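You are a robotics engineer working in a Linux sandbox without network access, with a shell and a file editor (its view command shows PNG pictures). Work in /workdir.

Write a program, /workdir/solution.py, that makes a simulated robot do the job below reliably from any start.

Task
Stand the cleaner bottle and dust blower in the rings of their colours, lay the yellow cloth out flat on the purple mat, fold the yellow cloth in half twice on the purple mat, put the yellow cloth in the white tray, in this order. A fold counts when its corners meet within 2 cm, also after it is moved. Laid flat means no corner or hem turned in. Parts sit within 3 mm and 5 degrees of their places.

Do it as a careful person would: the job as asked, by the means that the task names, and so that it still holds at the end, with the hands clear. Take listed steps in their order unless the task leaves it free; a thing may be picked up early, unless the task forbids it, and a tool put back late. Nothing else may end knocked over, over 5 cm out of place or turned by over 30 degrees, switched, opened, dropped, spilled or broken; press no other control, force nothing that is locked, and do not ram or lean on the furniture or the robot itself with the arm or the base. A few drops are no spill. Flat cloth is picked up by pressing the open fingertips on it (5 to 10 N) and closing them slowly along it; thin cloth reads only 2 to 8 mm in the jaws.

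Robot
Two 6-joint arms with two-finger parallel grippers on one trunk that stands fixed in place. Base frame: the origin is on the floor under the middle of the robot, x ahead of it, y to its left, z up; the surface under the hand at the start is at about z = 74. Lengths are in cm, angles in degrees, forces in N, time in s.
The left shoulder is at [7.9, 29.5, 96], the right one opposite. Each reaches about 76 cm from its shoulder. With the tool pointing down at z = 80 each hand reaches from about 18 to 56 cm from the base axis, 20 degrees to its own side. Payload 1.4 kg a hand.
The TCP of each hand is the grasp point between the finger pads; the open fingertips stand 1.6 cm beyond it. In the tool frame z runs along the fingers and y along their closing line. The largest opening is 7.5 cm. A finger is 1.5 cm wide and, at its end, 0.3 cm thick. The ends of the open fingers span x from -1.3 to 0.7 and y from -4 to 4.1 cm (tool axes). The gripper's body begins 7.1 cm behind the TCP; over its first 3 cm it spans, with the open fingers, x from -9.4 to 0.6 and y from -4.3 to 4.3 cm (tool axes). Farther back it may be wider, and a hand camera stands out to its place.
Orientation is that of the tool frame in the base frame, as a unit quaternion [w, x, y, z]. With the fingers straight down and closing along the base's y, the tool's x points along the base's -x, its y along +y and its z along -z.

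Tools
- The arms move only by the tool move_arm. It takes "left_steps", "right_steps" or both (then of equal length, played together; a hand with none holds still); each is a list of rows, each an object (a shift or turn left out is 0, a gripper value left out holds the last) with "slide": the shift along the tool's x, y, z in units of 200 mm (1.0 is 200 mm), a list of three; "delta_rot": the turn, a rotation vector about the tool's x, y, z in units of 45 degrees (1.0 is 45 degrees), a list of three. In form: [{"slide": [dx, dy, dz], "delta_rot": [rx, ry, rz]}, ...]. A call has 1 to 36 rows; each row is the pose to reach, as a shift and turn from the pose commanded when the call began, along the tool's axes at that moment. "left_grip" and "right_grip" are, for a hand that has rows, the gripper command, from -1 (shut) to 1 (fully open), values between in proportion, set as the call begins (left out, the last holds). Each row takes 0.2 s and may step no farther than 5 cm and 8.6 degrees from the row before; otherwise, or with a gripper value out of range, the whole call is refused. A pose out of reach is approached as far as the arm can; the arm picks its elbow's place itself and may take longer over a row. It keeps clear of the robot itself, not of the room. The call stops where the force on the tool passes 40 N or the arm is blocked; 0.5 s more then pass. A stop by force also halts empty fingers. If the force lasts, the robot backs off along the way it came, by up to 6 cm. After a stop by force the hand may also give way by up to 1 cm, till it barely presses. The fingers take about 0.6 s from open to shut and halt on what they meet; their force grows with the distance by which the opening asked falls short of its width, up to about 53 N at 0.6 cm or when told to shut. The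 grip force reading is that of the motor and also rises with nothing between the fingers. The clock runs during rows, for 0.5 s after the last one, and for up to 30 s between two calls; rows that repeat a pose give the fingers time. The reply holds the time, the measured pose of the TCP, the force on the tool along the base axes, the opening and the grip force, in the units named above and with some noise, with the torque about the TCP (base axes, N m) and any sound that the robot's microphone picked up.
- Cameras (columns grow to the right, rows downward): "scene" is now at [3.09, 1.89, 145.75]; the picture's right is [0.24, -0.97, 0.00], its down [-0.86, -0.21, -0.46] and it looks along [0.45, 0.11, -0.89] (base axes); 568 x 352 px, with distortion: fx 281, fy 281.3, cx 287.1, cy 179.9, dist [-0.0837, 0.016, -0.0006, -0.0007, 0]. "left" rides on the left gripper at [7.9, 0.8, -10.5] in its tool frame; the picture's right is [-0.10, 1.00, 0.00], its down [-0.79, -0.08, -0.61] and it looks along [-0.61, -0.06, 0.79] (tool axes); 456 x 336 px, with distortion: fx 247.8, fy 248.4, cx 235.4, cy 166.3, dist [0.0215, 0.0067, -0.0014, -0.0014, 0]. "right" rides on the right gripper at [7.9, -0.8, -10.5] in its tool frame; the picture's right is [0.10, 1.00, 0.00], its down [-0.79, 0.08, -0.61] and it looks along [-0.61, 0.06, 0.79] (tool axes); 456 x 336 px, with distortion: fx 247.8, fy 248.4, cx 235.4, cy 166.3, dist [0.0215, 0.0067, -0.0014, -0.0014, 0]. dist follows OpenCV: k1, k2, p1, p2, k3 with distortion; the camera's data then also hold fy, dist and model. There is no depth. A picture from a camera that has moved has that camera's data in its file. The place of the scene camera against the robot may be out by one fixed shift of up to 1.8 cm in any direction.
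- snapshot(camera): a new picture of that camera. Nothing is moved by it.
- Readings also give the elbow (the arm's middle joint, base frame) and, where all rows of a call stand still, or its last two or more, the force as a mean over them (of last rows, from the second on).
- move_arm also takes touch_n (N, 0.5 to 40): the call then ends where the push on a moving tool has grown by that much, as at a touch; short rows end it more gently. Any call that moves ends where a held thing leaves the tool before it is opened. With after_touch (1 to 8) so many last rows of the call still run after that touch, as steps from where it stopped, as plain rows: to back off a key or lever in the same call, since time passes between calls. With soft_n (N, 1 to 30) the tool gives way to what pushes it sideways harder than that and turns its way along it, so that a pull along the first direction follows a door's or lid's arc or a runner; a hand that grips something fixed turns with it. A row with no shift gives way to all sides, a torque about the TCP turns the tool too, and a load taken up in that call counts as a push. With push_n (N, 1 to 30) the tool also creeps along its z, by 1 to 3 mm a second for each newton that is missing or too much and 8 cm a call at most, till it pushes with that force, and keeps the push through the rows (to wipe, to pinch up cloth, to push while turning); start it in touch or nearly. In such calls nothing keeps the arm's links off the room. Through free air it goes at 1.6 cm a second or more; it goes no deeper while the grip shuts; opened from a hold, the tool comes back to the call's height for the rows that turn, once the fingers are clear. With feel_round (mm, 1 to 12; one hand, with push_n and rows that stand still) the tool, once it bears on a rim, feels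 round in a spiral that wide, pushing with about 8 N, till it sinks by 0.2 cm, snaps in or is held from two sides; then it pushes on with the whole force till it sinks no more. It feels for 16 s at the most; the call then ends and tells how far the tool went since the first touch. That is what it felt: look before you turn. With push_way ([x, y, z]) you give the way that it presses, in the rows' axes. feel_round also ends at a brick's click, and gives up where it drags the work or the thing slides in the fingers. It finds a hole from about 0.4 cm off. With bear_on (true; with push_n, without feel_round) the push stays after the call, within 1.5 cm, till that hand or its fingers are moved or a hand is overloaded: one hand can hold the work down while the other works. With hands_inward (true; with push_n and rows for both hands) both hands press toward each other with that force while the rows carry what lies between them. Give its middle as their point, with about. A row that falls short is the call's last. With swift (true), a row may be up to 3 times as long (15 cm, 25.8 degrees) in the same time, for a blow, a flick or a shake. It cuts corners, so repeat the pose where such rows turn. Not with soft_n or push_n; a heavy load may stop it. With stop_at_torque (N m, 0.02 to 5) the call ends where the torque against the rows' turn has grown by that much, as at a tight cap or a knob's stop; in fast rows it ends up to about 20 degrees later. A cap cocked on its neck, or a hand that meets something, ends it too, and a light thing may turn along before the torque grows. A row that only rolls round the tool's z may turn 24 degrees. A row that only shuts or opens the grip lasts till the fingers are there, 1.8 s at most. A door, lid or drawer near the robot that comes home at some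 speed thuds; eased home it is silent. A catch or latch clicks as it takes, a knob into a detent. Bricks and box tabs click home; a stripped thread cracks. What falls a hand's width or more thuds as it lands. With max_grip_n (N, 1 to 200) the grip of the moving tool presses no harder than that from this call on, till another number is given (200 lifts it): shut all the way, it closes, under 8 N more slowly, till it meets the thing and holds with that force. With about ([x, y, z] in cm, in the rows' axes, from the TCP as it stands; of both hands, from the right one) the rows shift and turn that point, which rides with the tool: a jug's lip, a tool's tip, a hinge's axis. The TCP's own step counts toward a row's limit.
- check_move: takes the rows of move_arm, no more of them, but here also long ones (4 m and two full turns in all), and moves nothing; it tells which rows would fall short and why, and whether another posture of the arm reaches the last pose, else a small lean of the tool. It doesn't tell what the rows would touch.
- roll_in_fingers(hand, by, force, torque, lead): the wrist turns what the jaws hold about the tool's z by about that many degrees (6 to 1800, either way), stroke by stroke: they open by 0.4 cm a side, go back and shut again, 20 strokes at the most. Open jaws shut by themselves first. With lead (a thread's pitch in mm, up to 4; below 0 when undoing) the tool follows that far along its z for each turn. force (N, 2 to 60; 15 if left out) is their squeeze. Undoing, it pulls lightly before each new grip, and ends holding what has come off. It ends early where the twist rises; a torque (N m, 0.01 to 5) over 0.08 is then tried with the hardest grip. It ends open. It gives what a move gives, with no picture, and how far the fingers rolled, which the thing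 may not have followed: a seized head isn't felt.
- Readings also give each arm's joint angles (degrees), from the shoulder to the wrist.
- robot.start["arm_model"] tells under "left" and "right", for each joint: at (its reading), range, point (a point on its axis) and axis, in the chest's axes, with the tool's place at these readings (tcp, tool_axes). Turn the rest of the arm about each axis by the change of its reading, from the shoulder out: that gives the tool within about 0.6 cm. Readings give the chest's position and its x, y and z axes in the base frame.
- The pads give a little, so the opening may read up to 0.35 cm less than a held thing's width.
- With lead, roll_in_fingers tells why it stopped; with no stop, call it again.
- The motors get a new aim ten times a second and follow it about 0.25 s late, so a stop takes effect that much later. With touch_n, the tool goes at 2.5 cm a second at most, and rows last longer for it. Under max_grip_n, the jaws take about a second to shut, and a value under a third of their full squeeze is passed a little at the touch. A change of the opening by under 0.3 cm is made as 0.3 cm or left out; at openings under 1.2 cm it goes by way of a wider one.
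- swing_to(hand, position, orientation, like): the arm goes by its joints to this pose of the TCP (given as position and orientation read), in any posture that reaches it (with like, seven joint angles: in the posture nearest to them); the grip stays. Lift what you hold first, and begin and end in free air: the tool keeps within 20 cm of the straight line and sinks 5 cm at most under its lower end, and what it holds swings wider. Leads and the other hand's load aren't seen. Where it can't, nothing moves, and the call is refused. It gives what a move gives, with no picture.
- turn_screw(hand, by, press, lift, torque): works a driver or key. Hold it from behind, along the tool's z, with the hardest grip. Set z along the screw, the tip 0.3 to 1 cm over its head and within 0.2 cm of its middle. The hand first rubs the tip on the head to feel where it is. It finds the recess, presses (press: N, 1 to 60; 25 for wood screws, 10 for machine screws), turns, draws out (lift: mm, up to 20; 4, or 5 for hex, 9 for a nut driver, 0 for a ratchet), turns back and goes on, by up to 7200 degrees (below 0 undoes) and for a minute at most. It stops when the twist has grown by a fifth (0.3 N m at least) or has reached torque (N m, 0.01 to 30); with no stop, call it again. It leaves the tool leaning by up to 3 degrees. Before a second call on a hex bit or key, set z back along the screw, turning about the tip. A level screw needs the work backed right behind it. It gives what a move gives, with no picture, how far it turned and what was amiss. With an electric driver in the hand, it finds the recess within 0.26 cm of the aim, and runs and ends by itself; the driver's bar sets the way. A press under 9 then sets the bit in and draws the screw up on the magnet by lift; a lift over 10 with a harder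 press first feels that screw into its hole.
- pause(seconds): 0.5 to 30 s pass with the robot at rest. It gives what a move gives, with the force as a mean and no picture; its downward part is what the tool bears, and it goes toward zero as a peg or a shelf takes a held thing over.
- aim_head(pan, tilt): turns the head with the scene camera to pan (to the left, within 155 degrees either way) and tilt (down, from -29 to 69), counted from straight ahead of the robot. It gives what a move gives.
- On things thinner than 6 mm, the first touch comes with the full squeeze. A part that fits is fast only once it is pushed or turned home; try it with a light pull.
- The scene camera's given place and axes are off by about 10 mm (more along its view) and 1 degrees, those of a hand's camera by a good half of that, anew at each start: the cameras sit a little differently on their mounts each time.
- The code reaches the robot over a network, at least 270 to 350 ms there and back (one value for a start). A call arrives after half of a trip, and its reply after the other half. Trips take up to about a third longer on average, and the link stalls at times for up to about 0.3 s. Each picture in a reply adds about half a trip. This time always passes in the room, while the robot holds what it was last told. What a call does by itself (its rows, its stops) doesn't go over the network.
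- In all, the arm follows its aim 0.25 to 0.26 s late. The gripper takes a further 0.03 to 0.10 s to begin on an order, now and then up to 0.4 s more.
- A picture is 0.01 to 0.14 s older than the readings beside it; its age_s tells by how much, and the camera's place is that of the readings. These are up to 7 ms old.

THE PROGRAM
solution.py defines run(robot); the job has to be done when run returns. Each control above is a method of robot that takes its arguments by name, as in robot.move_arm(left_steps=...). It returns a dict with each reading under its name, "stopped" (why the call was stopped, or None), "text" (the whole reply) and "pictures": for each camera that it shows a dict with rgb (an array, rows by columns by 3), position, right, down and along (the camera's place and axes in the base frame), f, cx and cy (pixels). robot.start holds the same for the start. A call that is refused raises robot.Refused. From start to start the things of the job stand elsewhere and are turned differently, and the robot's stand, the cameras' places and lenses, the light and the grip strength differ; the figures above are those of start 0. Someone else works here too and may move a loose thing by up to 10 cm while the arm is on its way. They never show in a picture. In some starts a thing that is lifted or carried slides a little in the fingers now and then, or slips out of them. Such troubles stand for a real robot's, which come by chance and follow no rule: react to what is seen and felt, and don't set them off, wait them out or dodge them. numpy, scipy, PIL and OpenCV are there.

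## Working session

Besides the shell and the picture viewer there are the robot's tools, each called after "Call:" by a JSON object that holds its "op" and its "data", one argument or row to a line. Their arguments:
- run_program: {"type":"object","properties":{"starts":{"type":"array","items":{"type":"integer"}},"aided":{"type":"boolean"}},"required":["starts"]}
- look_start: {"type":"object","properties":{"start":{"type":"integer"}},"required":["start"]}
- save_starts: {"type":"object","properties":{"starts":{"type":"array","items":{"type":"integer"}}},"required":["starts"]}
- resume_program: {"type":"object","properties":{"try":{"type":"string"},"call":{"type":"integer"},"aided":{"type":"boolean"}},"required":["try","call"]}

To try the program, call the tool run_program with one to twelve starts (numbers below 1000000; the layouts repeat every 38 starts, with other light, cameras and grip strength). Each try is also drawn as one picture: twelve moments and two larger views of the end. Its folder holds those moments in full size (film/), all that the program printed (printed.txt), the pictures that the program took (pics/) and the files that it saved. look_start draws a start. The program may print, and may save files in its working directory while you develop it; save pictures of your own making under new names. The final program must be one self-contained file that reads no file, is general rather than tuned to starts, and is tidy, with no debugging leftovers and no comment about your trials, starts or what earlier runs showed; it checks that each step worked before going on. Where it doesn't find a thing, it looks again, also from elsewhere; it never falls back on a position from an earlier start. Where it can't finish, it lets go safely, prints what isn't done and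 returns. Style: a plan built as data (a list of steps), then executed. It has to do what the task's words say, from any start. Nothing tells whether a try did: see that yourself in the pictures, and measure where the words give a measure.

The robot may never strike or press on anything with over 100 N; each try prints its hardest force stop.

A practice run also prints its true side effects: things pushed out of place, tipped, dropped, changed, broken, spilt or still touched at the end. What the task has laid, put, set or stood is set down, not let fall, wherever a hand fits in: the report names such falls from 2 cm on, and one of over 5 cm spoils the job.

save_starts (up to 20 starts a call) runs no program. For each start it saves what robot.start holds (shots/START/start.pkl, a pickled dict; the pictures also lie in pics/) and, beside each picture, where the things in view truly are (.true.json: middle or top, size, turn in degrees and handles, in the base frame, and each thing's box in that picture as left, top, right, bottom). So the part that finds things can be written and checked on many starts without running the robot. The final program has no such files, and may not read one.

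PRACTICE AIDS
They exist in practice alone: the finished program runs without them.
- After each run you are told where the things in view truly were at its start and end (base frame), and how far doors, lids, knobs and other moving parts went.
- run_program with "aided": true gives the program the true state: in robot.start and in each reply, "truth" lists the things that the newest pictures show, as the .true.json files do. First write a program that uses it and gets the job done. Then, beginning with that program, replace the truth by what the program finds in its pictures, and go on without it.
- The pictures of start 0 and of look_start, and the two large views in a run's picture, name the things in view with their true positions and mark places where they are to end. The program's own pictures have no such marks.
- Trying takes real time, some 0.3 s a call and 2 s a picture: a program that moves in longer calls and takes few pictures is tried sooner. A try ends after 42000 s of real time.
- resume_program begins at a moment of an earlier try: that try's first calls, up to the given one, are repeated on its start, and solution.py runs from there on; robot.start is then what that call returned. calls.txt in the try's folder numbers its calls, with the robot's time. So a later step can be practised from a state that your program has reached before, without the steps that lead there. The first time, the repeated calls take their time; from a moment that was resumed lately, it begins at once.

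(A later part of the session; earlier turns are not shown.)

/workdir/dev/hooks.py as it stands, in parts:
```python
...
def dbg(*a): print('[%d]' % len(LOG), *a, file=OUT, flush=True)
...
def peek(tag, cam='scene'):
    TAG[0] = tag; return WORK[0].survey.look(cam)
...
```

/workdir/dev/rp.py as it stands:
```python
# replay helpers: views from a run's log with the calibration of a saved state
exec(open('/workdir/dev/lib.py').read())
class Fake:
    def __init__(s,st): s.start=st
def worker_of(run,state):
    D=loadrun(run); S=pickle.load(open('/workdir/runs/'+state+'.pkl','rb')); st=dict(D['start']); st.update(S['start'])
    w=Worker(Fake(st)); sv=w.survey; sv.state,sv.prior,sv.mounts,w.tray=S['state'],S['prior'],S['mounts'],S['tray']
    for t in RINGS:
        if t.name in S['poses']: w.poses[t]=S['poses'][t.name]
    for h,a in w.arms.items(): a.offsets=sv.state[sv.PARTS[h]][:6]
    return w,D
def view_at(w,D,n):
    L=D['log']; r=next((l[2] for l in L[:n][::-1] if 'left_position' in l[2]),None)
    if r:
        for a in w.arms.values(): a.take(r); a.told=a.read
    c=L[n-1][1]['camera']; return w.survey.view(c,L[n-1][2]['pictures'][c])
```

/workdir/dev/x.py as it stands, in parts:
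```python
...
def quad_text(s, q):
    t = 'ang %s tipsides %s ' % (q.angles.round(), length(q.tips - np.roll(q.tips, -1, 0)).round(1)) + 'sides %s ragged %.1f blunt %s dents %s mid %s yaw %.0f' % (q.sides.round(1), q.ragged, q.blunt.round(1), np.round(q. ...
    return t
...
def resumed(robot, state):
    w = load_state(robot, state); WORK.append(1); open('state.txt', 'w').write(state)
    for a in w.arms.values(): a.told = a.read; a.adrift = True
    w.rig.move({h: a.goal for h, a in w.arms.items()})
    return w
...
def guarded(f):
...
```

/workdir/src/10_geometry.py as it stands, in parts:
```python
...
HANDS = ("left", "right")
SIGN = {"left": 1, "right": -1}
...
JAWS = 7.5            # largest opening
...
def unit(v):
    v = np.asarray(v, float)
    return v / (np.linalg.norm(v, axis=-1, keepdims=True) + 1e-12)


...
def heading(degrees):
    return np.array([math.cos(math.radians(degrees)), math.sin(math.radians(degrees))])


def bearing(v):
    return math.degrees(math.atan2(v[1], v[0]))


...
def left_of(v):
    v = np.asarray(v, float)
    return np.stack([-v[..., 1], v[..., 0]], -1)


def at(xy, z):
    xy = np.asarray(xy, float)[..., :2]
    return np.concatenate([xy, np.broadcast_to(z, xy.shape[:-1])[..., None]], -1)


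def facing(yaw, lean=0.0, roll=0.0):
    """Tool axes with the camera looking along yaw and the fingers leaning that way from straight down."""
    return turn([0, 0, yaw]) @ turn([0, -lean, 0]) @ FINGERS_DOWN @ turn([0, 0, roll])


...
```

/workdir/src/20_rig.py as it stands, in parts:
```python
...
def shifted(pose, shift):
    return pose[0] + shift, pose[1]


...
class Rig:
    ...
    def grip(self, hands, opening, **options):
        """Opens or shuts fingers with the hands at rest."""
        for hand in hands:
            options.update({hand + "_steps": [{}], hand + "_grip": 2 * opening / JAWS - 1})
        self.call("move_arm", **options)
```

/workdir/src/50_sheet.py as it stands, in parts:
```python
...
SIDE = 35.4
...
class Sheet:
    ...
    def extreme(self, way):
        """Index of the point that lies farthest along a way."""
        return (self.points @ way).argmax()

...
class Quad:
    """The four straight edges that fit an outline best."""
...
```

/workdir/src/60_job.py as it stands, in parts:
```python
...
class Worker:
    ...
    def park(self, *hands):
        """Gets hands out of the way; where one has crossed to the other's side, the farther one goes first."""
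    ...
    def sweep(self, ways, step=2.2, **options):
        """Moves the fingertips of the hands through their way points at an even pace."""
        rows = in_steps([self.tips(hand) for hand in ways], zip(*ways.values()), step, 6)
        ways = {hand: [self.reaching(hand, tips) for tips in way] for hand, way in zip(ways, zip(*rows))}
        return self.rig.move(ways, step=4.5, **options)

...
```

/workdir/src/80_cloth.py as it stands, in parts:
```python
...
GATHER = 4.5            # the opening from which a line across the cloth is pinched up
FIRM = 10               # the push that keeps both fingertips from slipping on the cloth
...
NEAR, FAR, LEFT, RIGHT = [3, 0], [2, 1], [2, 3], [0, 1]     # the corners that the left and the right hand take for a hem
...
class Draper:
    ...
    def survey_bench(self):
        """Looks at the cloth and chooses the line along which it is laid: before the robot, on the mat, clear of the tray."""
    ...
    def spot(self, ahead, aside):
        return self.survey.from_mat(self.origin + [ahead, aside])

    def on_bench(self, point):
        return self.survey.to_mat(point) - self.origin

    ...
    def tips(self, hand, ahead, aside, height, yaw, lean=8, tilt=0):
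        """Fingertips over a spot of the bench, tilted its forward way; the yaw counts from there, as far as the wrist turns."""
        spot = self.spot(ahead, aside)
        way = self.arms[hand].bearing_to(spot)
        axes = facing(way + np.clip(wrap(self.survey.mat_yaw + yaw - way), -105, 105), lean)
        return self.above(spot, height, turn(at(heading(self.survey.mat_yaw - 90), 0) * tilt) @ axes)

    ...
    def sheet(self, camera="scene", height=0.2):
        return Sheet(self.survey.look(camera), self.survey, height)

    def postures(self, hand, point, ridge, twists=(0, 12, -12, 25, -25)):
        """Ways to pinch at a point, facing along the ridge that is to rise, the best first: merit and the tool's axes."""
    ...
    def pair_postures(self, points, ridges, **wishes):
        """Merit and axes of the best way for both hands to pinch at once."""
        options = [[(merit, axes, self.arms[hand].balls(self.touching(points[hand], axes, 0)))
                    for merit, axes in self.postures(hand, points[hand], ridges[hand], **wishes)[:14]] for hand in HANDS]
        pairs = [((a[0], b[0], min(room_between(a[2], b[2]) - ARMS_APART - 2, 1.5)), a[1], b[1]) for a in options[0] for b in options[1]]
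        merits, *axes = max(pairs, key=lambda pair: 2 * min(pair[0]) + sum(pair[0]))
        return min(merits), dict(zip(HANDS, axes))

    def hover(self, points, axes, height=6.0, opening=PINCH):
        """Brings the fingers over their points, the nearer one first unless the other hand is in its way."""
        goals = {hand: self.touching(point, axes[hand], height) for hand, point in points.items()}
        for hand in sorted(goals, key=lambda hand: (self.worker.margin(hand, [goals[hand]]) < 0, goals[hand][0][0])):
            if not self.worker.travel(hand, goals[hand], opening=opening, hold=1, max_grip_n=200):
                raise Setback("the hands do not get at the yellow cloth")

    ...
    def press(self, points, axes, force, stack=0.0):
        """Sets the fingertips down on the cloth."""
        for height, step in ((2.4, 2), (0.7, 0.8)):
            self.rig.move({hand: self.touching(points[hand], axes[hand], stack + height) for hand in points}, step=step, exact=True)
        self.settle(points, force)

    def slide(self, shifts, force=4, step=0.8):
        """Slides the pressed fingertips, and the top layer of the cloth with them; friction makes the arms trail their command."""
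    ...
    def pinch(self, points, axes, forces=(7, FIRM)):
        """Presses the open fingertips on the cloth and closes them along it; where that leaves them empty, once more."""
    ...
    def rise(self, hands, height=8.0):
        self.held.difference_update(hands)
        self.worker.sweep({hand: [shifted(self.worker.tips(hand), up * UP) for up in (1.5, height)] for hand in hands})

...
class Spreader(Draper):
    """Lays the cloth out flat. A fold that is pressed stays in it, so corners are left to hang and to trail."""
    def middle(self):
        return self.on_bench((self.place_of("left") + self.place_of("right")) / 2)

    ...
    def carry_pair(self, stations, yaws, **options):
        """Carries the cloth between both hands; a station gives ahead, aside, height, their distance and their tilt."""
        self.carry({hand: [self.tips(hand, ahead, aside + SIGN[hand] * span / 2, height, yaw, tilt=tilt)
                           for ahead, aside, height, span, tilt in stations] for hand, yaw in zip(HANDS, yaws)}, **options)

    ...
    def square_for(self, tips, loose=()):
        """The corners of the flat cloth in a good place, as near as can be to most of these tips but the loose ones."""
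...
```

```bash
cd /workdir && cat dev/b.sh dev/hooks.py dev/x.py dev/z.py dev/e30.py dev/e70.py dev/e86.py dev/s.sh; cat dev/tv.py | head -80
```

```text
#!/bin/bash
cd /workdir; cat src/*.py dev/hooks.py dev/x.py dev/y.py ${2:+dev/$2.py} dev/$1.py > solution.py; python -m py_compile solution.py && echo built


import pickle, time, sys, os
TAGS = []; TAG = [None]; WORK = []
LOG = []
OUT = open('dbg.txt', 'w')
np.set_printoptions(suppress=True, linewidth=220, precision=2)
def dbg(*a): print('[%d]' % len(LOG), *a, file=OUT, flush=True)
_call = Rig.call
def _logged(self, name, **kw):
    t0 = time.time()
    r = _call(self, name, **kw)
    LOG.append((name, {k: (v if not k.endswith('_steps') else len(v)) for k, v in kw.items()}, {k: v for k, v in r.items() if k != 'text'}, time.time() - t0))
    if name == 'snapshot':
        f = sys._getframe(1); names = []
        while f and len(names) < 1:
            if f.f_code.co_name not in ('look', 'sheet', 'overview', 'g', 'call', '<lambda>'): names.append(f.f_code.co_name)
            f = f.f_back
        TAGS.append((TAG[0] or names[0], len(LOG))); TAG[0] = None
        c = next((t for t in r.get('truth', []) if 'cloth' in t['name']), None)
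        if c and kw['camera'] == 'scene' and WORK and WORK[0].tray and WORK[1:]: dbg('  <%s>' % TAGS[-1][0], cloth_text(c))
    for k, v in r.items():
        if 'out of reach' in k: dbg('   REACH', k[:10], v[:120])
    if r.get('stopped') and not (kw.get('touch_n') and 'as much as was asked' in r['stopped']): dbg('   STOPPED', r['stopped'][:150])
    return r
Rig.call = _logged
def truth(robot, key, top=False):
    for r in [l[2] for l in LOG[::-1]] + [robot.start]:
        for t in r.get('truth', []):
            if key in t['name'] and ('top' in t) == top: return t
def dump(robot, extra=None):
    pickle.dump(dict(start=robot.start, log=LOG, extra=extra), open('log.pkl', 'wb'))
def short(v):
    if isinstance(v, Shape): return v.name
    if isinstance(v, View): return '<%s>' % getattr(v, 'name', '')
    if isinstance(v, np.ndarray):
        if v.shape == (3, 3): return 'R(z=%s)' % v[:, 2].round(2)
        return str(v.round(2)) if v.size < 13 else '<%s>' % (v.shape,)
    if isinstance(v, (tuple, list)): return '(' + ', '.join(short(x) for x in v[:6]) + ')'
    if isinstance(v, dict): return '{' + ', '.join(f'{short(k)}: {short(x)}' for k, x in v.items()) + '}'
    if isinstance(v, (float, np.floating)): return '%.2f' % v
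    return str(v)[:40]
def trace(cls, *names, args=False):
    for name in names:
        def make(f, name):
            def g(self, *a, **k):
                t0 = time.process_time(); r = f(self, *a, **k)
                dbg(name, short(a) if args else '', '->', short(r), '(%.1fs)' % (time.process_time() - t0) if time.process_time() - t0 > 1 else ''); return r
            return g
        setattr(cls, name, make(getattr(cls, name), name))
def save_state(w, name):
    sv = w.survey
    pickle.dump(dict(state=sv.state, prior=sv.prior, mounts=sv.mounts, tray=w.tray, poses={t.name: p for t, p in w.poses.items()}, told={h: a.told for h, a in w.arms.items()},
                     start={k: v for k, v in w.rig.robot.start.items() if k in ('arm_model', 'chest position')}, call=len(LOG)), open(name + '.pkl', 'wb'))
    dbg('saved', name)
def load_state(robot, path):
    S = pickle.load(open('/workdir/runs/' + path + '.pkl', 'rb'))
    robot.start.update(S['start'])
    w = Worker(robot); sv = w.survey; sv.state, sv.prior, sv.mounts, w.tray = S['state'], S['prior'], S['mounts'], S['tray']
    for t in RINGS:
        if t.name in S['poses']: w.poses[t] = S['poses'][t.name]
    for h, a in w.arms.items(): a.offsets = sv.state[sv.PARTS[h]][:6]; a.told = S['told'][h]
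    return w
def now(): return next((l[2]['t'] for l in LOG[::-1] if 't' in l[2]), 0)
def own(C):
    w = WORK[0]; tm = truth(w.rig.robot, 'mat', True); C = np.array(C, float)
    return at(w.survey.from_mat((C[:, :2] - tm['top'][:2]) @ turn([0, 0, 45 * round(w.survey.mat_yaw / 45)])[:2, :2]), C[:, 2] - 74) if tm else C
def cloth_text(c):
    C = own(c['own_corners'])
    return 't=%.0f open %.2f top %.1f ' % (now(), c['lies_open'], c['top_z'] - 74) + ' '.join('(%.1f %.1f %.1f)' % tuple(p) for p in C) + ' sides ' + str(length(C - np.roll(C, -1, 0)).round(1))
def peek(tag, cam='scene'):
    TAG[0] = tag; return WORK[0].survey.look(cam)
def after(cls, name, f):
    old = getattr(cls, name)
    def g(self, *a, **k):
        r = old(self, *a, **k); f(self, r, *a, **k); return r
    setattr(cls, name, g)
def before(cls, name, f):
    old = getattr(cls, name)
    def g(self, *a, **k):
        f(self, *a, **k); return old(self, *a, **k)
    setattr(cls, name, g)
def start_number(): return int(os.getcwd().split('start')[-1])
def watch_margin(w, ways, **k):
    for h, way in ways.items():
        rows = in_steps([w.tips(h)], zip(way), 4, 20); m = [w.margin(h, [w.reaching(h, r[0])]) for r in rows]
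        if min(m) < 0.3: dbg('   margin', h, '%.1f' % min(m), 'at', rows[int(np.argmin(m))][0][0])
before(Worker, 'sweep', watch_margin)
import traceback
def true_cloth():
    c = next((t for t in LOG[-1][2].get('truth', []) if 'cloth' in t['name']), None)
    return (own(c['own_corners']), c) if c else (None, None)
def gaps_text(kind, way=None):
    C, c = true_cloth()
    if C is None: return ''
    C = C @ turn([0, 0, bearing(way) if way is not None else WORK[0].survey.mat_yaw + (FIRST_WAY if kind == 1 else SECOND_WAY - 90)])
    D = length(C[:, None] - C[None])
    if kind == 1:
        pairs = min((((0, 1), (2, 3)), ((0, 3), (1, 2))), key=lambda p: max(D[q] for q in p))
        out = []
        for a, b in sorted(pairs, key=lambda q: -C[q[0], 1]):
            if C[a, 2] < C[b, 2]: a, b = b, a
            out.append('%.2f (%.1f %.1f %.1f)' % (D[a, b], *(C[a] - C[b])))
        return 'max %.2f  L %s R %s' % (max(D[q] for q in pairs), *out)
    m = C.mean(0) * [1, 1, 0]
    return 'max %.2f ' % D.max() + ' '.join('(%.1f %.1f %.1f)' % tuple(p - m) for p in C[np.argsort(-C[:, 2])])
def quad_text(s, q):
    t = 'ang %s tipsides %s ' % (q.angles.round(), length(q.tips - np.roll(q.tips, -1, 0)).round(1)) + 'sides %s ragged %.1f blunt %s dents %s mid %s yaw %.0f' % (q.sides.round(1), q.ragged, q.blunt.round(1), np.round(q.dents, 1), s.on_bench(q.middle).round(1), bearing(q.ahead) - s.survey.mat_yaw)
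    return t
_sb = Setback.__init__
def _setback(self, *a):
    f = sys._getframe(1); names = []
    while f and len(names) < 4: names.append(f.f_code.co_name); f = f.f_back
    dbg('  !! SETBACK', *a, '<'.join(names)); Exception.__init__(self, *a)
Setback.__init__ = _setback
def _init(s, r, robot):
    if not WORK: WORK.append(s)
after(Worker, '__init__', _init)
def _stood(s, r, thing):
    dbg('== stood', thing.name, 't=%.0f' % now())
    if thing is BLOWER: WORK.append(1); save_state(s.worker, 'stood')
after(Stander, 'stand', _stood)
def announce(cls, *names):
    for n in names: before(cls, n, lambda s, *a, n=n, **k: dbg('-- %s' % n, short([x for x in a if isinstance(x, (float, int, str))]), 't=%.0f' % now()))
announce(Spreader, 'trail', 'fetch', 'lay', 'lay_roughly', 'open_out')
announce(Draper, 'put_down')
announce(Folder, 'fold_once', 'fold_twice', 'draw_into_tray')
after(Draper, 'pinch', lambda s, r, points, axes, *a, **k: dbg('   pinched', ' '.join('%s %s yaw %.0f lean %.0f gap %.2f' % (h, s.on_bench(p).round(1), wrap(bearing(axes[h][:2, 1]) - 90), math.degrees(math.acos(min(1, -axes[h][2, 2]))), s.arms[h].gap) for h, p in points.items())))
def _flat(s, r, sheet):
    q = Quad(sheet, s.survey.mat_yaw); dbg('   flat?', r, 'share %.2f' % sheet.share, quad_text(s, q))
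    if r: dbg('== FLAT t=%.0f' % now(), cloth_text(true_cloth()[1]) if true_cloth()[1] else ''); save_state(s.worker, 'flat')
after(Spreader, 'is_flat', _flat)
after(Spreader, 'hems_of', lambda s, r, sheet: dbg('   hems', ' '.join('%.1f:%s-%s' % (f, s.on_bench(sheet.points[a]).round(), s.on_bench(sheet.points[b]).round()) for f, w, (a, b) in r[:3])))
_lying = Folder.lying
def lying(s, way, depth, width, leeway, what):
    caller = sys._getframe(1).f_code.co_name
    TAG[0] = what.replace(' ', '_'); sb = s.survey_bench
    def spy():
        sheet = sb(); dbg('   lying', what, quad_text(s, Quad(sheet, s.survey.mat_yaw + way)))
        if caller in ('fold_once', 'match_hems') and what == 'folded': dbg('== FOLD1' if leeway < 3 else '== rough1', gaps_text(1))
        if (caller, what) == ('fold_twice', 'folded twice'): dbg('== FOLD2' if leeway < 3 else '== rough2', gaps_text(2))
        return sheet
    s.survey_bench = spy
    try: return _lying(s, way, depth, width, leeway, what)
    finally: del s.survey_bench
Folder.lying = lying
after(Folder, 'in_compartment', lambda s, r: dbg('== TRAY', r, gaps_text(2), 't=%.0f' % now()))
PEEKS = [True]
def ends_text(s, hand, along):
    C = true_cloth()[0]
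    if C is None: return ''
    D = length(C[:, :2] - s.fingertips(hand)[:2]); side = (C[:, :2] - s.fingertips(hand)[:2]) @ along
    return '%s gap %.2f +%s -%s' % (hand, s.arms[hand].gap, D[side > 0].round(1), D[side < 0].round(1))
def _fold(s, ahead, end, way, tilt):
    if PEEKS: peek('pinched'); dbg('   held', *[ends_text(s, h, ahead) for h in HANDS])
before(Folder, 'fold', _fold)
def resumed(robot, state):
    w = load_state(robot, state); WORK.append(1); open('state.txt', 'w').write(state)
    for a in w.arms.values(): a.told = a.read; a.adrift = True
    w.rig.move({h: a.goal for h, a in w.arms.items()})
    return w
def run_number(): return int(os.getcwd().split('/')[-1].split('_')[0])
whole = run
def guarded(f):
    def run(robot):
        try: f(robot)
        except (Trouble, Setback) as e: dbg('TROUBLE', e); peek('trouble')
        except Exception: dbg('CRASH', traceback.format_exc())
        finally: dbg('== END t=%.0f' % now()); dump(robot, TAGS)
    return run


after(Folder, 'hem_misses', lambda s, r, *a: dbg('   misses L %.2f R %.2f' % (r['left'], r['right'])))
after(Folder, 'pinch_layers', lambda s, r, h, *a: dbg('   layers', h, 'gap', s.arms[h].gap))
after(Folder, 'scoop', lambda s, r, q: dbg('   scooped gap', s.arms['left'].gap, 'tips in %.1f' % ((q.corners[1:3].mean(0) - s.fingertips('left')[:2]) @ q.ahead), 'h %.1f' % s.height('left')))
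before(Draper, 'slide', lambda s, shifts, *a, **k: dbg('   slide', *['%s %s by %s' % (h, s.on_bench(s.fingertips(h)).round(), v.round(1)) for h, v in shifts.items()]))
for _n in ('stretch', 'smooth'):
    after(Spreader, _n, lambda s, r, q, place, n=_n: dbg('-- %s' % n, place, 'done' if r else 'NOT REACHED', 't=%.0f' % now()))
def true_thing(thing): return next((t for t in LOG[-1][2].get('truth', []) + LOG[-2][2].get('truth', []) if thing.name in t['name']), None)
def _sight(s, r, hand, thing, hold, spot=None):
    t = true_thing(thing); tm = truth(s.rig.robot, 'mat', True); txt = 'sh %s miss %.2f P %s' % (np.round(s.last[0], 2), s.last[1], s.pitches)
    if r:
        foot, frame = s.held_pose(hand, r[0]); A = turn([0, 0, bearing(s.worker.arms[hand].pose[1][:, 1]) - 90])
        txt += ' hold %s tilt %s' % (r[0][0].round(1), np.degrees((frame[:, 2] @ A)[:2]).round())
        if spot is not None: txt += ' off %s' % ((foot - r[1]) @ A)
        if spot is not None and t and tm: txt += ' ERR %s' % ((foot + frame[:, 2] * thing.height / 2 - r[1] - (np.array(t['centre']) - tm['top'] - [-1.6, 43.3 if thing is BOTTLE else 33.3, .4])) @ A)
    dbg('   sight', txt, 'true tilt', t and t['tilt'])
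after(Stander, 'sight', _sight)
after(Stander, 'stands', lambda s, r, v, t: dbg('   stands', v.name, r, np.round(s.last, 2)))
after(Stander, 'locate', lambda s, r, t, *a: dbg('-- locate', t.name, (s.poses[t][0] + s.poses[t][1][:, 2] * t.height / 2).round(1), s.poses[t][1][:, 2], 'true', {k: v for k, v in (truth(s.rig.robot, t.name) or {}).items() if k in ('centre', 'tilt')}, 't=%.0f' % now()))
after(Stander, 'pick', lambda s, r, h, t, g: dbg('-- pick', h, short(r)))
after(Stander, 'set_down', lambda s, r, h, t, hold, spot, ring: dbg('-- set_down ring', ring, r[0]))
after(Stander, 'lower', lambda s, r, *a: dbg('   lower %.2f' % r))
def report(d, tag, park=True):
    if park: d.worker.park()
    TAG[0] = tag; sheet = d.sheet(); q = Quad(sheet, d.survey.mat_yaw); dbg('>>', tag, 'share %.2f' % sheet.share, quad_text(d, q)); return sheet, q
def closeup(d, h, p, out, tag, height=4):
    p = p - 1.5 * out
    d.hover({h: p}, {h: d.postures(h, p, left_of(out), (0, 20, -20, 40, -40, 180, 160, -160, 140, -140))[0][1]}, height, JAWS); peek(tag, h)
def zhold(d, sheet, m):
    ends = [sheet.extreme(heading(d.survey.mat_yaw + w)) for w in (135, -135)]
    n = round(m / sheet.SPACING); N = len(sheet.points)
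    edge = {h: sheet.points[(k - SIGN[h] * n) % N] for h, k in zip(HANDS, ends)}
    left = unit(edge['left'] - edge['right'])
    points = {h: edge[h] - 1.5 * s * left for h, s in SIGN.items()}
    axes = {h: facing(bearing(-s * left), 8) for h, s in SIGN.items()}
    d.hover(points, axes, 4, GATHER); d.pinch(points, axes, (FIRM, FIRM))
    apart = d.apart(); span = min(apart + 2, SIDE - 2.5); L = SIDE - m; Y = (-90, 90)
    d.carry_pair([(d.middle()[0] + 6, 0, 12, apart, 0), (58, 0, L + 3, span, 0), (67, 0, L + 2, span, 0)], Y, hold=3)
    return span, L, Y
def zlay(d, sheet, kind):
    m, h, tilt = {'L1': (6.5, 6.5, 35), 'L2': (6, 5, 48), 'L3': (6, 5, 40)}[kind]
    span, L, Y = zhold(d, sheet, m); x = 62.5 - L + .55 * h - 1
    d.carry_pair([(66, 0, L - 1.5, span, 0), (66 - (L - 10) - 1, 0, 11, span, -tilt), (x, 0, h, span, -tilt)], Y, step=1.8)
    peek('dragged' + kind, 'left')
    if kind == 'L1': d.carry_pair([(x + 0.5, 0, 4.5, span, -tilt), (x + 2.5, 0, 2.2, span, -tilt)], Y, step=1.2)
    if kind == 'L2': d.carry_pair([(x + 0.8, 0, 1.6, span, -tilt)], Y, step=1.0)
    if kind == 'L3':
        d.carry_pair([(x + 1, 0, 1.4, span, -tilt)], Y, step=1.0); d.carry_pair([(x + 1.3, 0, 0.6, span - 0.2, 0)], Y, step=0.8, exact=True)
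    peek('down', 'left')
    back = -heading(d.survey.mat_yaw)
    if kind == 'L3':
        d.bear_down(HANDS, 5, hold=3); start = {k: d.fingertips(k)[:2] for k in HANDS}
        for opening in (2.5, 5, JAWS): d.bear_down(HANDS, 5, {k: start[k] + opening / 2 * back - d.fingertips(k)[:2] for k in HANDS}, 0.7, hold=1, opening=opening)
        peek('opened', 'left')
    else:
        d.rig.grip(HANDS, 3); d.worker.sweep({k: [shifted(d.worker.tips(k), at(-back * tilt / 15, 2.5))] for k in HANDS})
    d.rise(HANDS)
SETBACKS = 1; ROUNDS = 8
def _saved(name):
    def f(s, r, *a): save_state(s.worker, '%s%d' % (name, len(LOG)))
    return f
after(Folder, 'fold_once', _saved('strip')); after(Folder, 'fold_twice', _saved('packet'))
run = guarded(whole)
SETBACKS = 0; ROUNDS = 6; PLAN = PLAN[:3]
after(Spreader, 'lay_roughly', lambda s, r: TAG.__setitem__(0, 'rough'))
after(Spreader, 'trail', lambda s, r: TAG.__setitem__(0, 'trail'))
after(Spreader, 'lay', lambda s, r, *a: TAG.__setitem__(0, 'zed'))
after(Spreader, 'stretch', lambda s, r, *a: TAG.__setitem__(0, 'stretched'))
after(Spreader, 'smooth', lambda s, r, *a: TAG.__setitem__(0, 'smoothed'))
_spread = Spreader.spread
def spread(s):
    try: _spread(s)
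    except Trouble: s.is_flat(s.survey_bench()); raise
Spreader.spread = spread
run = guarded(whole)
def go(robot):
    w = resumed(robot, '089_start9/stood'); d = Spreader(w); d.survey_bench(); sheet, q = report(d, 'start')
    for kind in ('L2', 'L3', 'L1', 'L3', 'L2'):
        zlay(d, sheet, kind); sheet, q = report(d, 'zlaid' + kind)
        d.stretch(q, NEAR); sheet, q = report(d, 'pulled')
run = guarded(go)
#!/bin/bash
# one-line story of each run of a batch
for r in $(ls -d /workdir/runs/$1_*); do echo "$(basename $r): $(grep -E '^\[[0-9]+\] (-- (trail|lay|fetch|open|stretch|smooth|put_down|fold|draw)|== (FLAT|FOLD|TRAY|END)|TROUBLE|CRASH| *!! SETBACK|  <(rough|stretched|smoothed))' $r/dbg.txt | sed -E 's/^\[([0-9]+)\] +<(rough|stretched|smoothed)> t=[0-9]+ open ([0-9.]+) top ([0-9.]+).*/=\3@\1/; s/^\[[0-9]+\] +//; s/-- //; s/ \(\)//; s/ t=[0-9]+.*//; s/lay_roughly/R/; s/open_out.*/OPEN/; s/trail/T/; s/ done//; s/stretch \[([0-9]), ([0-9])\]/s\1\2/; s/lay \((-?)1.00, ([0-9.]+)\)/Z\1[\2]/; s/!! SETBACK (the yellow cloth )?/!!/' | tr '\n' ' ' | cut -c1-${2:-600})"; done
# usage: tv.py [xscale] [ccols] run[:n,n] ... [tags]: rectified top views (scene) and hand pictures
exec(open('/workdir/dev/rp.py').read())
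scale=1;cols=6;MARK=False;W=24;runs=[];filt=[];K=6.5
for a in sys.argv[1:]:
    if a[0]=='x' and a[1] in '.0123': scale=float(a[1:])
    elif a[0]=='c' and a[1:].isdigit(): cols=int(a[1:])
    elif a=='mark': MARK=True
    elif a[0]=='w' and a[1:].isdigit(): W=int(a[1:])
    elif '_start' in a: runs.append(a)
    else: filt.append(a)
ims=[];labs=[]
for spec in runs:
    run,_,ns=spec.partition(':'); p=f'/workdir/runs/{run}/state.txt'
    w,D=worker_of(run,open(p).read() if os.path.exists(p) else run+'/stood'); L=D['log']
    for tag,n in D['extra']:
        c=L[n-1][1]['camera']
        if ns:
            if str(n) not in ns.split(','): continue
        elif filt and not any((f==tag+':'+c or f==tag or (f.endswith('*') and tag.startswith(f[:-1])) or f==':'+c) for f in filt): continue
        v=view_at(w,D,n); N=int(48*K*scale)
        if c=='scene':
            R=turn([0,0,w.survey.mat_yaw])[:2,:2]; u=np.linspace(W,-W,N); g=np.stack(np.meshgrid(u,u,indexing='ij'),-1)@R.T+R@[46.5,0]+[0,0]
            yl=np.argwhere(v.colour('yellow'))[:,::-1]; P=v.on_plane(yl,w.table)[:,:2]; P=P[(np.abs(w.survey.to_mat(P))<[35,50]).all(1)]
            if len(P)>100: g=g-R@[46.5,0]+np.round((np.percentile(P,1,0)+np.percentile(P,99,0))/2)
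            im=cv2.remap(v.rgb,v.project(at(g,w.table+.2)).astype(np.float32),None,cv2.INTER_CUBIC)
            T=L[n-1][2].get('truth',[]); cl=next((t for t in T if 'cloth' in t['name']),None); tm=next((t for l in [D['start']]+[x[2] for x in L] for t in l.get('truth',[]) if 'mat' in t['name'] and 'top' in t),None)
            if MARK and cl:
                for C in np.array(cl['own_corners']):
                    p=at(C[:2]-tm['top'][:2]+w.survey.mat_middle,C[2]-74+w.table); xy=v.on_plane(v.project(p[None]),w.table+.2)[0,:2]; r,cc=(W-(xy-g.mean((0,1)))@R)/(2*W)*N
                    cv2.circle(im,(int(cc),int(r)),4,(255,0,0) if C[2]>74.25 else (0,0,255),1)
        else: im=cv2.resize(np.ascontiguousarray(v.rgb[::-1,::-1][:,60:396]),(N,N),interpolation=cv2.INTER_AREA)
        im=np.clip(im*(215/max(np.percentile(im[...,0],95),60)),0,255).astype(np.uint8)
        ims.append(im); labs.append(f'{run.replace("_start"," s")} {n} {tag}')
mont(ims,'/workdir/view/a.png',cols,1,labs)
```

```bash
cd /workdir && cat dev/y.py | head -30; python -c "import mujoco" 2>&1 | tail -1; cat > dev/z.py <<'EOF'
def report(d, tag, park=True):
    if park: d.worker.park()
    TAG[0] = tag; sheet = d.sheet(); q = Quad(sheet, d.survey.mat_yaw); dbg('>>', tag, 'share %.2f' % sheet.share, quad_text(d, q)); return sheet, q
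def closeup(d, h, p, out, tag, height=4):
    p = p - 1.5 * out
    d.hover({h: p}, {h: d.postures(h, p, left_of(out), (0, 20, -20, 40, -40, 180, 160, -160, 140, -140))[0][1]}, height, JAWS); peek(tag, h)
def sideview(d, ahead, aside, tag):
    p = d.spot(ahead, aside - 3)
    d.hover({'right': p}, {'right': facing(d.survey.mat_yaw + 90, 32)}, 4.5, JAWS); peek(tag, 'right')
def zhold(d, sheet, m):
    ends = [sheet.extreme(heading(d.survey.mat_yaw + w)) for w in (135, -135)]
    n = round(m / sheet.SPACING); N = len(sheet.points)
    edge = {h: sheet.points[(k - SIGN[h] * n) % N] for h, k in zip(HANDS, ends)}
    left = unit(edge['left'] - edge['right'])
    points = {h: edge[h] - 1.5 * s * left for h, s in SIGN.items()}
    axes = {h: facing(bearing(-s * left), 8) for h, s in SIGN.items()}
    d.hover(points, axes, 4, GATHER); d.pinch(points, axes, (FIRM, FIRM))
    apart = d.apart(); span = min(apart + 2, SIDE - 2.5); L = SIDE - m; Y = (-90, 90)
    d.carry_pair([(d.middle()[0] + 6, 0, 12, apart, 0), (58, 0, L + 3, span, 0), (67, 0, L + 2, span, 0)], Y, hold=3)
    return span, L, Y
def zlay(d, sheet, m, h, b, tilt, low=2.2, look=True):
    span, L, Y = zhold(d, sheet, m); x = 62.5 - L + .55 * h
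    d.carry_pair([(66, 0, L - 1.5, span, 0), (62.5 - (L - h - 2.5), 0, h + 1, span, -tilt), (x, 0, h, span, -tilt)], Y, step=1.8)
    if look: peek('dragged', 'left')
    d.carry_pair([(x + 0.2 * b, 0, min(m, h), span, -tilt), (x + b, 0, low, span, -tilt)], Y, step=1.2)
    if look: peek('down', 'left')
    d.rig.grip(HANDS, 3); d.worker.sweep({k: [shifted(d.worker.tips(k), at(heading(d.survey.mat_yaw) * tilt / 15, 2.5))] for k in HANDS})
    d.rise(HANDS)
def pull(d, quad, inset=1.85, side=1.85, extra=0):
    pair = NEAR; square = d.square_for(quad.tips, pair); A = heading(d.survey.mat_yaw); Lf = left_of(A)
    outward = unit(square - square.mean(0))[pair]
    points = quad.tips[pair] + inset * A + np.outer([-side, side], Lf); shifts = (square - quad.tips)[pair] + 0.5 * outward - extra * A
    ends = dict(zip(HANDS, points + shifts))
    merit, axes = d.pair_postures(ends, {hand: end - d.arms[hand].linkage.base for hand, end in ends.items()}, twists=(0, 25, -25, 50, -50))
    d.hover(dict(zip(HANDS, points)), axes, 5, 0); d.press(dict(zip(HANDS, points)), axes, 4, 0.3)
    along = unit(points[0] - points[1]); taut = np.outer(shifts @ along, along)
    for part in (taut, shifts - taut): d.slide(dict(zip(HANDS, part)))
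    d.rise(HANDS, 6)
EOF
cat > dev/e87.py <<'EOF'
def go(robot):
    w = resumed(robot, '089_start9/stood'); d = Spreader(w); d.survey_bench(); sheet, q = report(d, 'start')
    for args in ((8, 11.5, 2.5, 30), (8, 9.5, 2, 30), (8, 9.5, 2, 10)):
        zlay(d, sheet, *args); sheet, q = report(d, 'zlaid')
        sideview(d, d.on_bench(q.tips[0])[0] + 5, d.on_bench(q.tips[0])[1], 'side')
        pull(d, q, 1.4); sheet, q = report(d, 'pulled')
run = guarded(go)
EOF
bash dev/b.sh e87 z
```

```text
def corners_now(d, tag='c'):
    peek(tag); return true_cloth()[0]
def true_quad(d):
    C = corners_now(d)[:, :2]; m = C.mean(0)
    return C[[np.argmax((C - m) @ heading(a)) for a in (-135, -45, 45, 135)]]
def mid_fold(d, P, way=-1, inset=1.5, lean=8, lift=20.5, end=None, drag=4, opening=4.5, force=10):
    "P: near right, far right, far left, near left"
    mids = {'right': P[:2].mean(0), 'left': P[2:].mean(0)}; left = unit(mids['left'] - mids['right'])
    points = {h: mids[h] - s * inset * left for h, s in SIGN.items()}
    axes = {h: facing(bearing(-s * left), lean) for h, s in SIGN.items()}
    d.rig.move({h: d.worker.route(h, d.touching(points[h], axes[h], 5)) for h in HANDS}, opening=opening, hold=1, max_grip_n=200)
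    d.rig.move({h: d.touching(points[h], axes[h], 0.8) for h in HANDS}, step=1.2, exact=True); d.settle(HANDS, force)
    d.bear_down(HANDS, force, hold=7, opening=0); d.held.update(HANDS); Q = true_quad(d)
    dbg('pinch', *['%s gap %.2f far-near %.2f' % (h, d.arms[h].gap, length(Q[b] - d.arms[h].pose[0][:2]) - length(Q[a] - d.arms[h].pose[0][:2])) for h, a, b in (('left', 3, 2), ('right', 0, 1))])
    span = d.apart(); x0, y0 = d.on_bench((d.place_of("left") + d.place_of("right")) / 2)
    def st(*S): return {h: [d.above(d.spot(x, y + s * (span + e) / 2), z, facing(d.survey.mat_yaw - 90 * s, lean)) for x, y, z, e in S] for h, s in SIGN.items()}
    end = end or (33 if way < 0 else 50); top = end - way * (17.7 + drag)
    d.carry(st((x0, y0, 10, 0), ((x0 + top) / 2, 0, lift, 0.2), (top - 2 * way, 0, lift, 0.2)), step=2, hold=2)
    dbg('hanging', corners_now(d, 'hang').round(1).tolist())
    d.carry(st((top, 0, 17, 0.2), (top + way * 13, 0, 5, 0.2), (end - way, 0, 2, 0.2), (end, 0, 1.5, 0)), step=1.6, hold=1)
    corners_now(d, 'laid'); dbg('laid', gaps_text(1))
    d.rig.grip(HANDS, 3); d.rise(HANDS); d.worker.park(); corners_now(d, 'fold1'); dbg('== FOLD1', gaps_text(1))
def probe(d, h, p, axes, opening, force, tag, lift=5, back=True, **kw):
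    w = d.worker
    w.travel(h, d.touching(p, axes, 5), opening=opening, hold=1, max_grip_n=200)
    d.rig.move({h: d.touching(p, axes, 1.0)}, step=1.2, exact=True); d.settle([h], force); h0 = d.height(h)
    d.bear_down([h], force, hold=8, opening=0, **kw); g0 = d.arms[h].gap
    w.sweep({h: [d.above(d.place_of(h), lift, axes)]}, step=1.5)
    peek(tag); dbg('>>', tag, 'opening', opening, 'force', force, 'h %.2f' % h0, 'gap', g0, d.arms[h].gap)
    if back:
built
```

Call:
{"op": "resume_program", "data": {
  "try": "089_start9",
  "call": 127,
  "aided": true
}}

```text
start 9: the program ran to its end; ended at 515 s after 120 calls; force stops 0; side effects: none; picture: runs/118_start9/film.png
truly, at the start (base frame, cm): blue screen cleaner bottle middle [41.1, 13.7, 81.2], turned -42.0 degrees; red dust blower middle [38.4, 1.0, 80.4], turned -60.0 degrees; yellow cloth middle [43.7, -37.0, 76.0], its own corners [[39.2, -33.6, 74.1], [36.5, -43.1, 74.1], [51.5, -36.6, 74.1], [42.5, -29.6, 76.3]], 24% lying open; purple mat top [49.6, 3.6, 74.0], turned -90.0 degrees; white tray top [31.8, 41.9, 74.4], turned -90.0 degrees; white tray middle [35.6, 41.9, 75.8], turned -90.0 degrees; red-taped hard disk middle [32.6, 69.8, 79.6], turned -90.0 degrees; disk holder middle [32.6, 69.8, 75.6], turned -90.0 degrees; hard disk middle [32.6, 83.2, 80.4], turned -90.0 degrees
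truly, at the end (base frame, cm): blue screen cleaner bottle middle [48.0, 46.9, 81.6], turned 8.0 degrees; red dust blower middle [48.2, 36.9, 80.8], turned 20.0 degrees; yellow cloth middle [40.6, 0.7, 74.2], its own corners [[25.1, 17.1, 74.1], [57.2, 19.2, 74.1], [58.8, -16.3, 74.1], [29.3, -17.6, 74.2]], 92% lying open; purple mat top [49.6, 3.6, 74.0], turned -90.0 degrees; white tray top [31.8, 41.9, 74.4], turned -90.0 degrees; white tray middle [35.6, 41.9, 75.8], turned -90.0 degrees; red-taped hard disk middle [32.6, 69.8, 79.6], turned -90.0 degrees; disk holder middle [32.6, 69.8, 75.6], turned -90.0 degrees
```

```bash
cd /workdir && r=$(ls runs | tail -1) && grep -E '>>|<|!!|CRASH|slide|pinched|TROUBLE' runs/$r/dbg.txt | cut -c1-210 && python dev/tv.py x.85 c5 mark w25 $r dragged down zlaid side pulled
```

```text
[2]   <survey_bench> t=251 open 0.84 top 3.3 (38.0 21.6 0.1) (65.6 16.4 0.1) (66.4 -14.8 0.9) (31.5 -13.1 0.1) sides [28.1 31.2 35.  35.3]
[3]   <start> t=251 open 0.84 top 3.3 (38.0 21.6 0.1) (65.6 16.4 0.1) (66.4 -14.8 0.9) (31.5 -13.1 0.1) sides [28.1 31.2 35.  35.3]
[3] >> start share 0.87 ang [ 99.  61. 107. 110.] tipsides [35.1 30.6 28.4 34.6] sides [33.1 31.  31.9 35.6] ragged 3.0 blunt [1.1 0.5 1.7 0.7] dents [0.  2.8 0.5 0. ] mid [50.   1.8] yaw -10
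[11]    pinched left [45.3 18.4] yaw -100 lean 8 gap 0.22 right [ 39.7 -12.4] yaw 80 lean 8 gap 0.22
[21]   <zlaid> t=297 open 0.67 top 2.2 (39.4 16.7 0.1) (63.4 17.5 0.4) (63.2 -17.6 0.7) (38.8 -16.9 0.1) sides [24.  35.1 24.4 33.6]
[21] >> zlaid share 0.66 ang [109.  87. 100. 113.] tipsides [24.6 34.6 23.7 33.4] sides [23.6 35.  22.3 35.9] ragged 1.5 blunt [0.7 0.2 0.3 0.4] dents [0.  0.5 0.  1.4] mid [51.7  0.1] yaw -2
[30]    slide left [41. 15.] by [0. 1.] right [ 40. -15.] by [-0.  -1.7]
[35]    slide left [41. 16.] by [-12.1   0.3] right [ 40. -16.] by [-11.1   0.2]
[42]   <pulled> t=337 open 1.00 top 0.7 (27.8 17.9 0.1) (63.4 17.5 0.4) (63.2 -17.6 0.7) (27.7 -17.7 0.1) sides [35.6 35.1 35.5 35.6]
[42] >> pulled share 1.00 ang [ 94.  87. 100. 100.] tipsides [35.6 34.6 35.3 35.3] sides [35.3 35.2 35.6 35.8] ragged 0.6 blunt [0.2 0.1 0.3 0.4] dents [0.  0.4 0.  0. ] mid [45.4  0.2] yaw -0
[50]    pinched left [35.9 16.6] yaw -90 lean 8 gap 0.22 right [ 35.8 -16. ] yaw 90 lean 8 gap 0.22
[60]   <zlaid> t=388 open 0.71 top 2.1 (39.2 17.3 0.1) (63.7 17.4 0.2) (63.3 -18.0 0.1) (36.4 -17.1 0.1) sides [24.5 35.4 26.9 34.5]
[60] >> zlaid share 0.71 ang [102.  97. 103. 115.] tipsides [26.4 34.9 24.  34.2] sides [27.  35.3 23.1 36. ] ragged 1.4 blunt [0.9 0.3 0.4 0.3] dents [0.  0.  0.  1.6] mid [50.9 -0. ] yaw -4
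[69]    slide left [41. 15.] by [-0.  -0.2] right [ 38. -15.] by [-0.2 -1.9]
[74]    slide left [41. 15.] by [-11.8   1.1] right [ 38. -17.] by [-9.2  0.8]
[81]   <pulled> t=428 open 1.00 top 0.5 (27.5 17.6 0.1) (63.1 17.6 0.2) (63.1 -17.9 0.1) (27.5 -18.0 0.1) sides [35.6 35.5 35.6 35.6]
[81] >> pulled share 1.01 ang [ 93.  98. 102. 100.] tipsides [35.3 34.9 35.3 35.1] sides [35.5 35.4 35.5 35.6] ragged 0.3 blunt [0.1 0.2 0.5 0.3] dents [0.  0.  0.  0.1] mid [45.4  0.1] yaw 0
[89]    pinched left [35.7 16.4] yaw -90 lean 8 gap 0.22 right [ 35.6 -16.2] yaw 90 lean 8 gap 0.22
[99]   <zlaid> t=474 open 0.73 top 2.7 (37.7 17.6 0.1) (62.1 18.6 0.1) (63.4 -16.9 0.1) (38.9 -17.5 0.1) sides [24.4 35.5 24.5 35.1]
[99] >> zlaid share 0.73 ang [105.  98. 105. 109.] tipsides [25.8 35.  23.8 35. ] sides [26.7 35.4 24.5 35.8] ragged 0.5 blunt [0.6 0.3 0.5 0.6] dents [0. 0. 0. 0.] mid [50.   0.6] yaw 0
[108]    slide left [39. 16.] by [-0.  -0.3] right [ 39. -16.] by [-0.  -1.3]
[113]    slide left [39. 16.] by [-12.    0.3] right [ 39. -17.] by [-9.9  0.2]
[120]   <pulled> t=514 open 0.92 top 1.4 (26.0 16.8 0.1) (58.1 18.9 0.1) (59.7 -16.6 0.1) (30.2 -17.9 0.2) sides [32.2 35.5 29.5 35. ]
[120] >> pulled share 0.92 ang [ 97.  98. 104.  89.] tipsides [32.1 35.1 33.  34.9] sides [32.7 35.4 32.  35.6] ragged 1.4 blunt [0.1 0.2 0.5 0.2] dents [0.1 0.  0.  1.1] mid [42.8  0.6] yaw 2
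```

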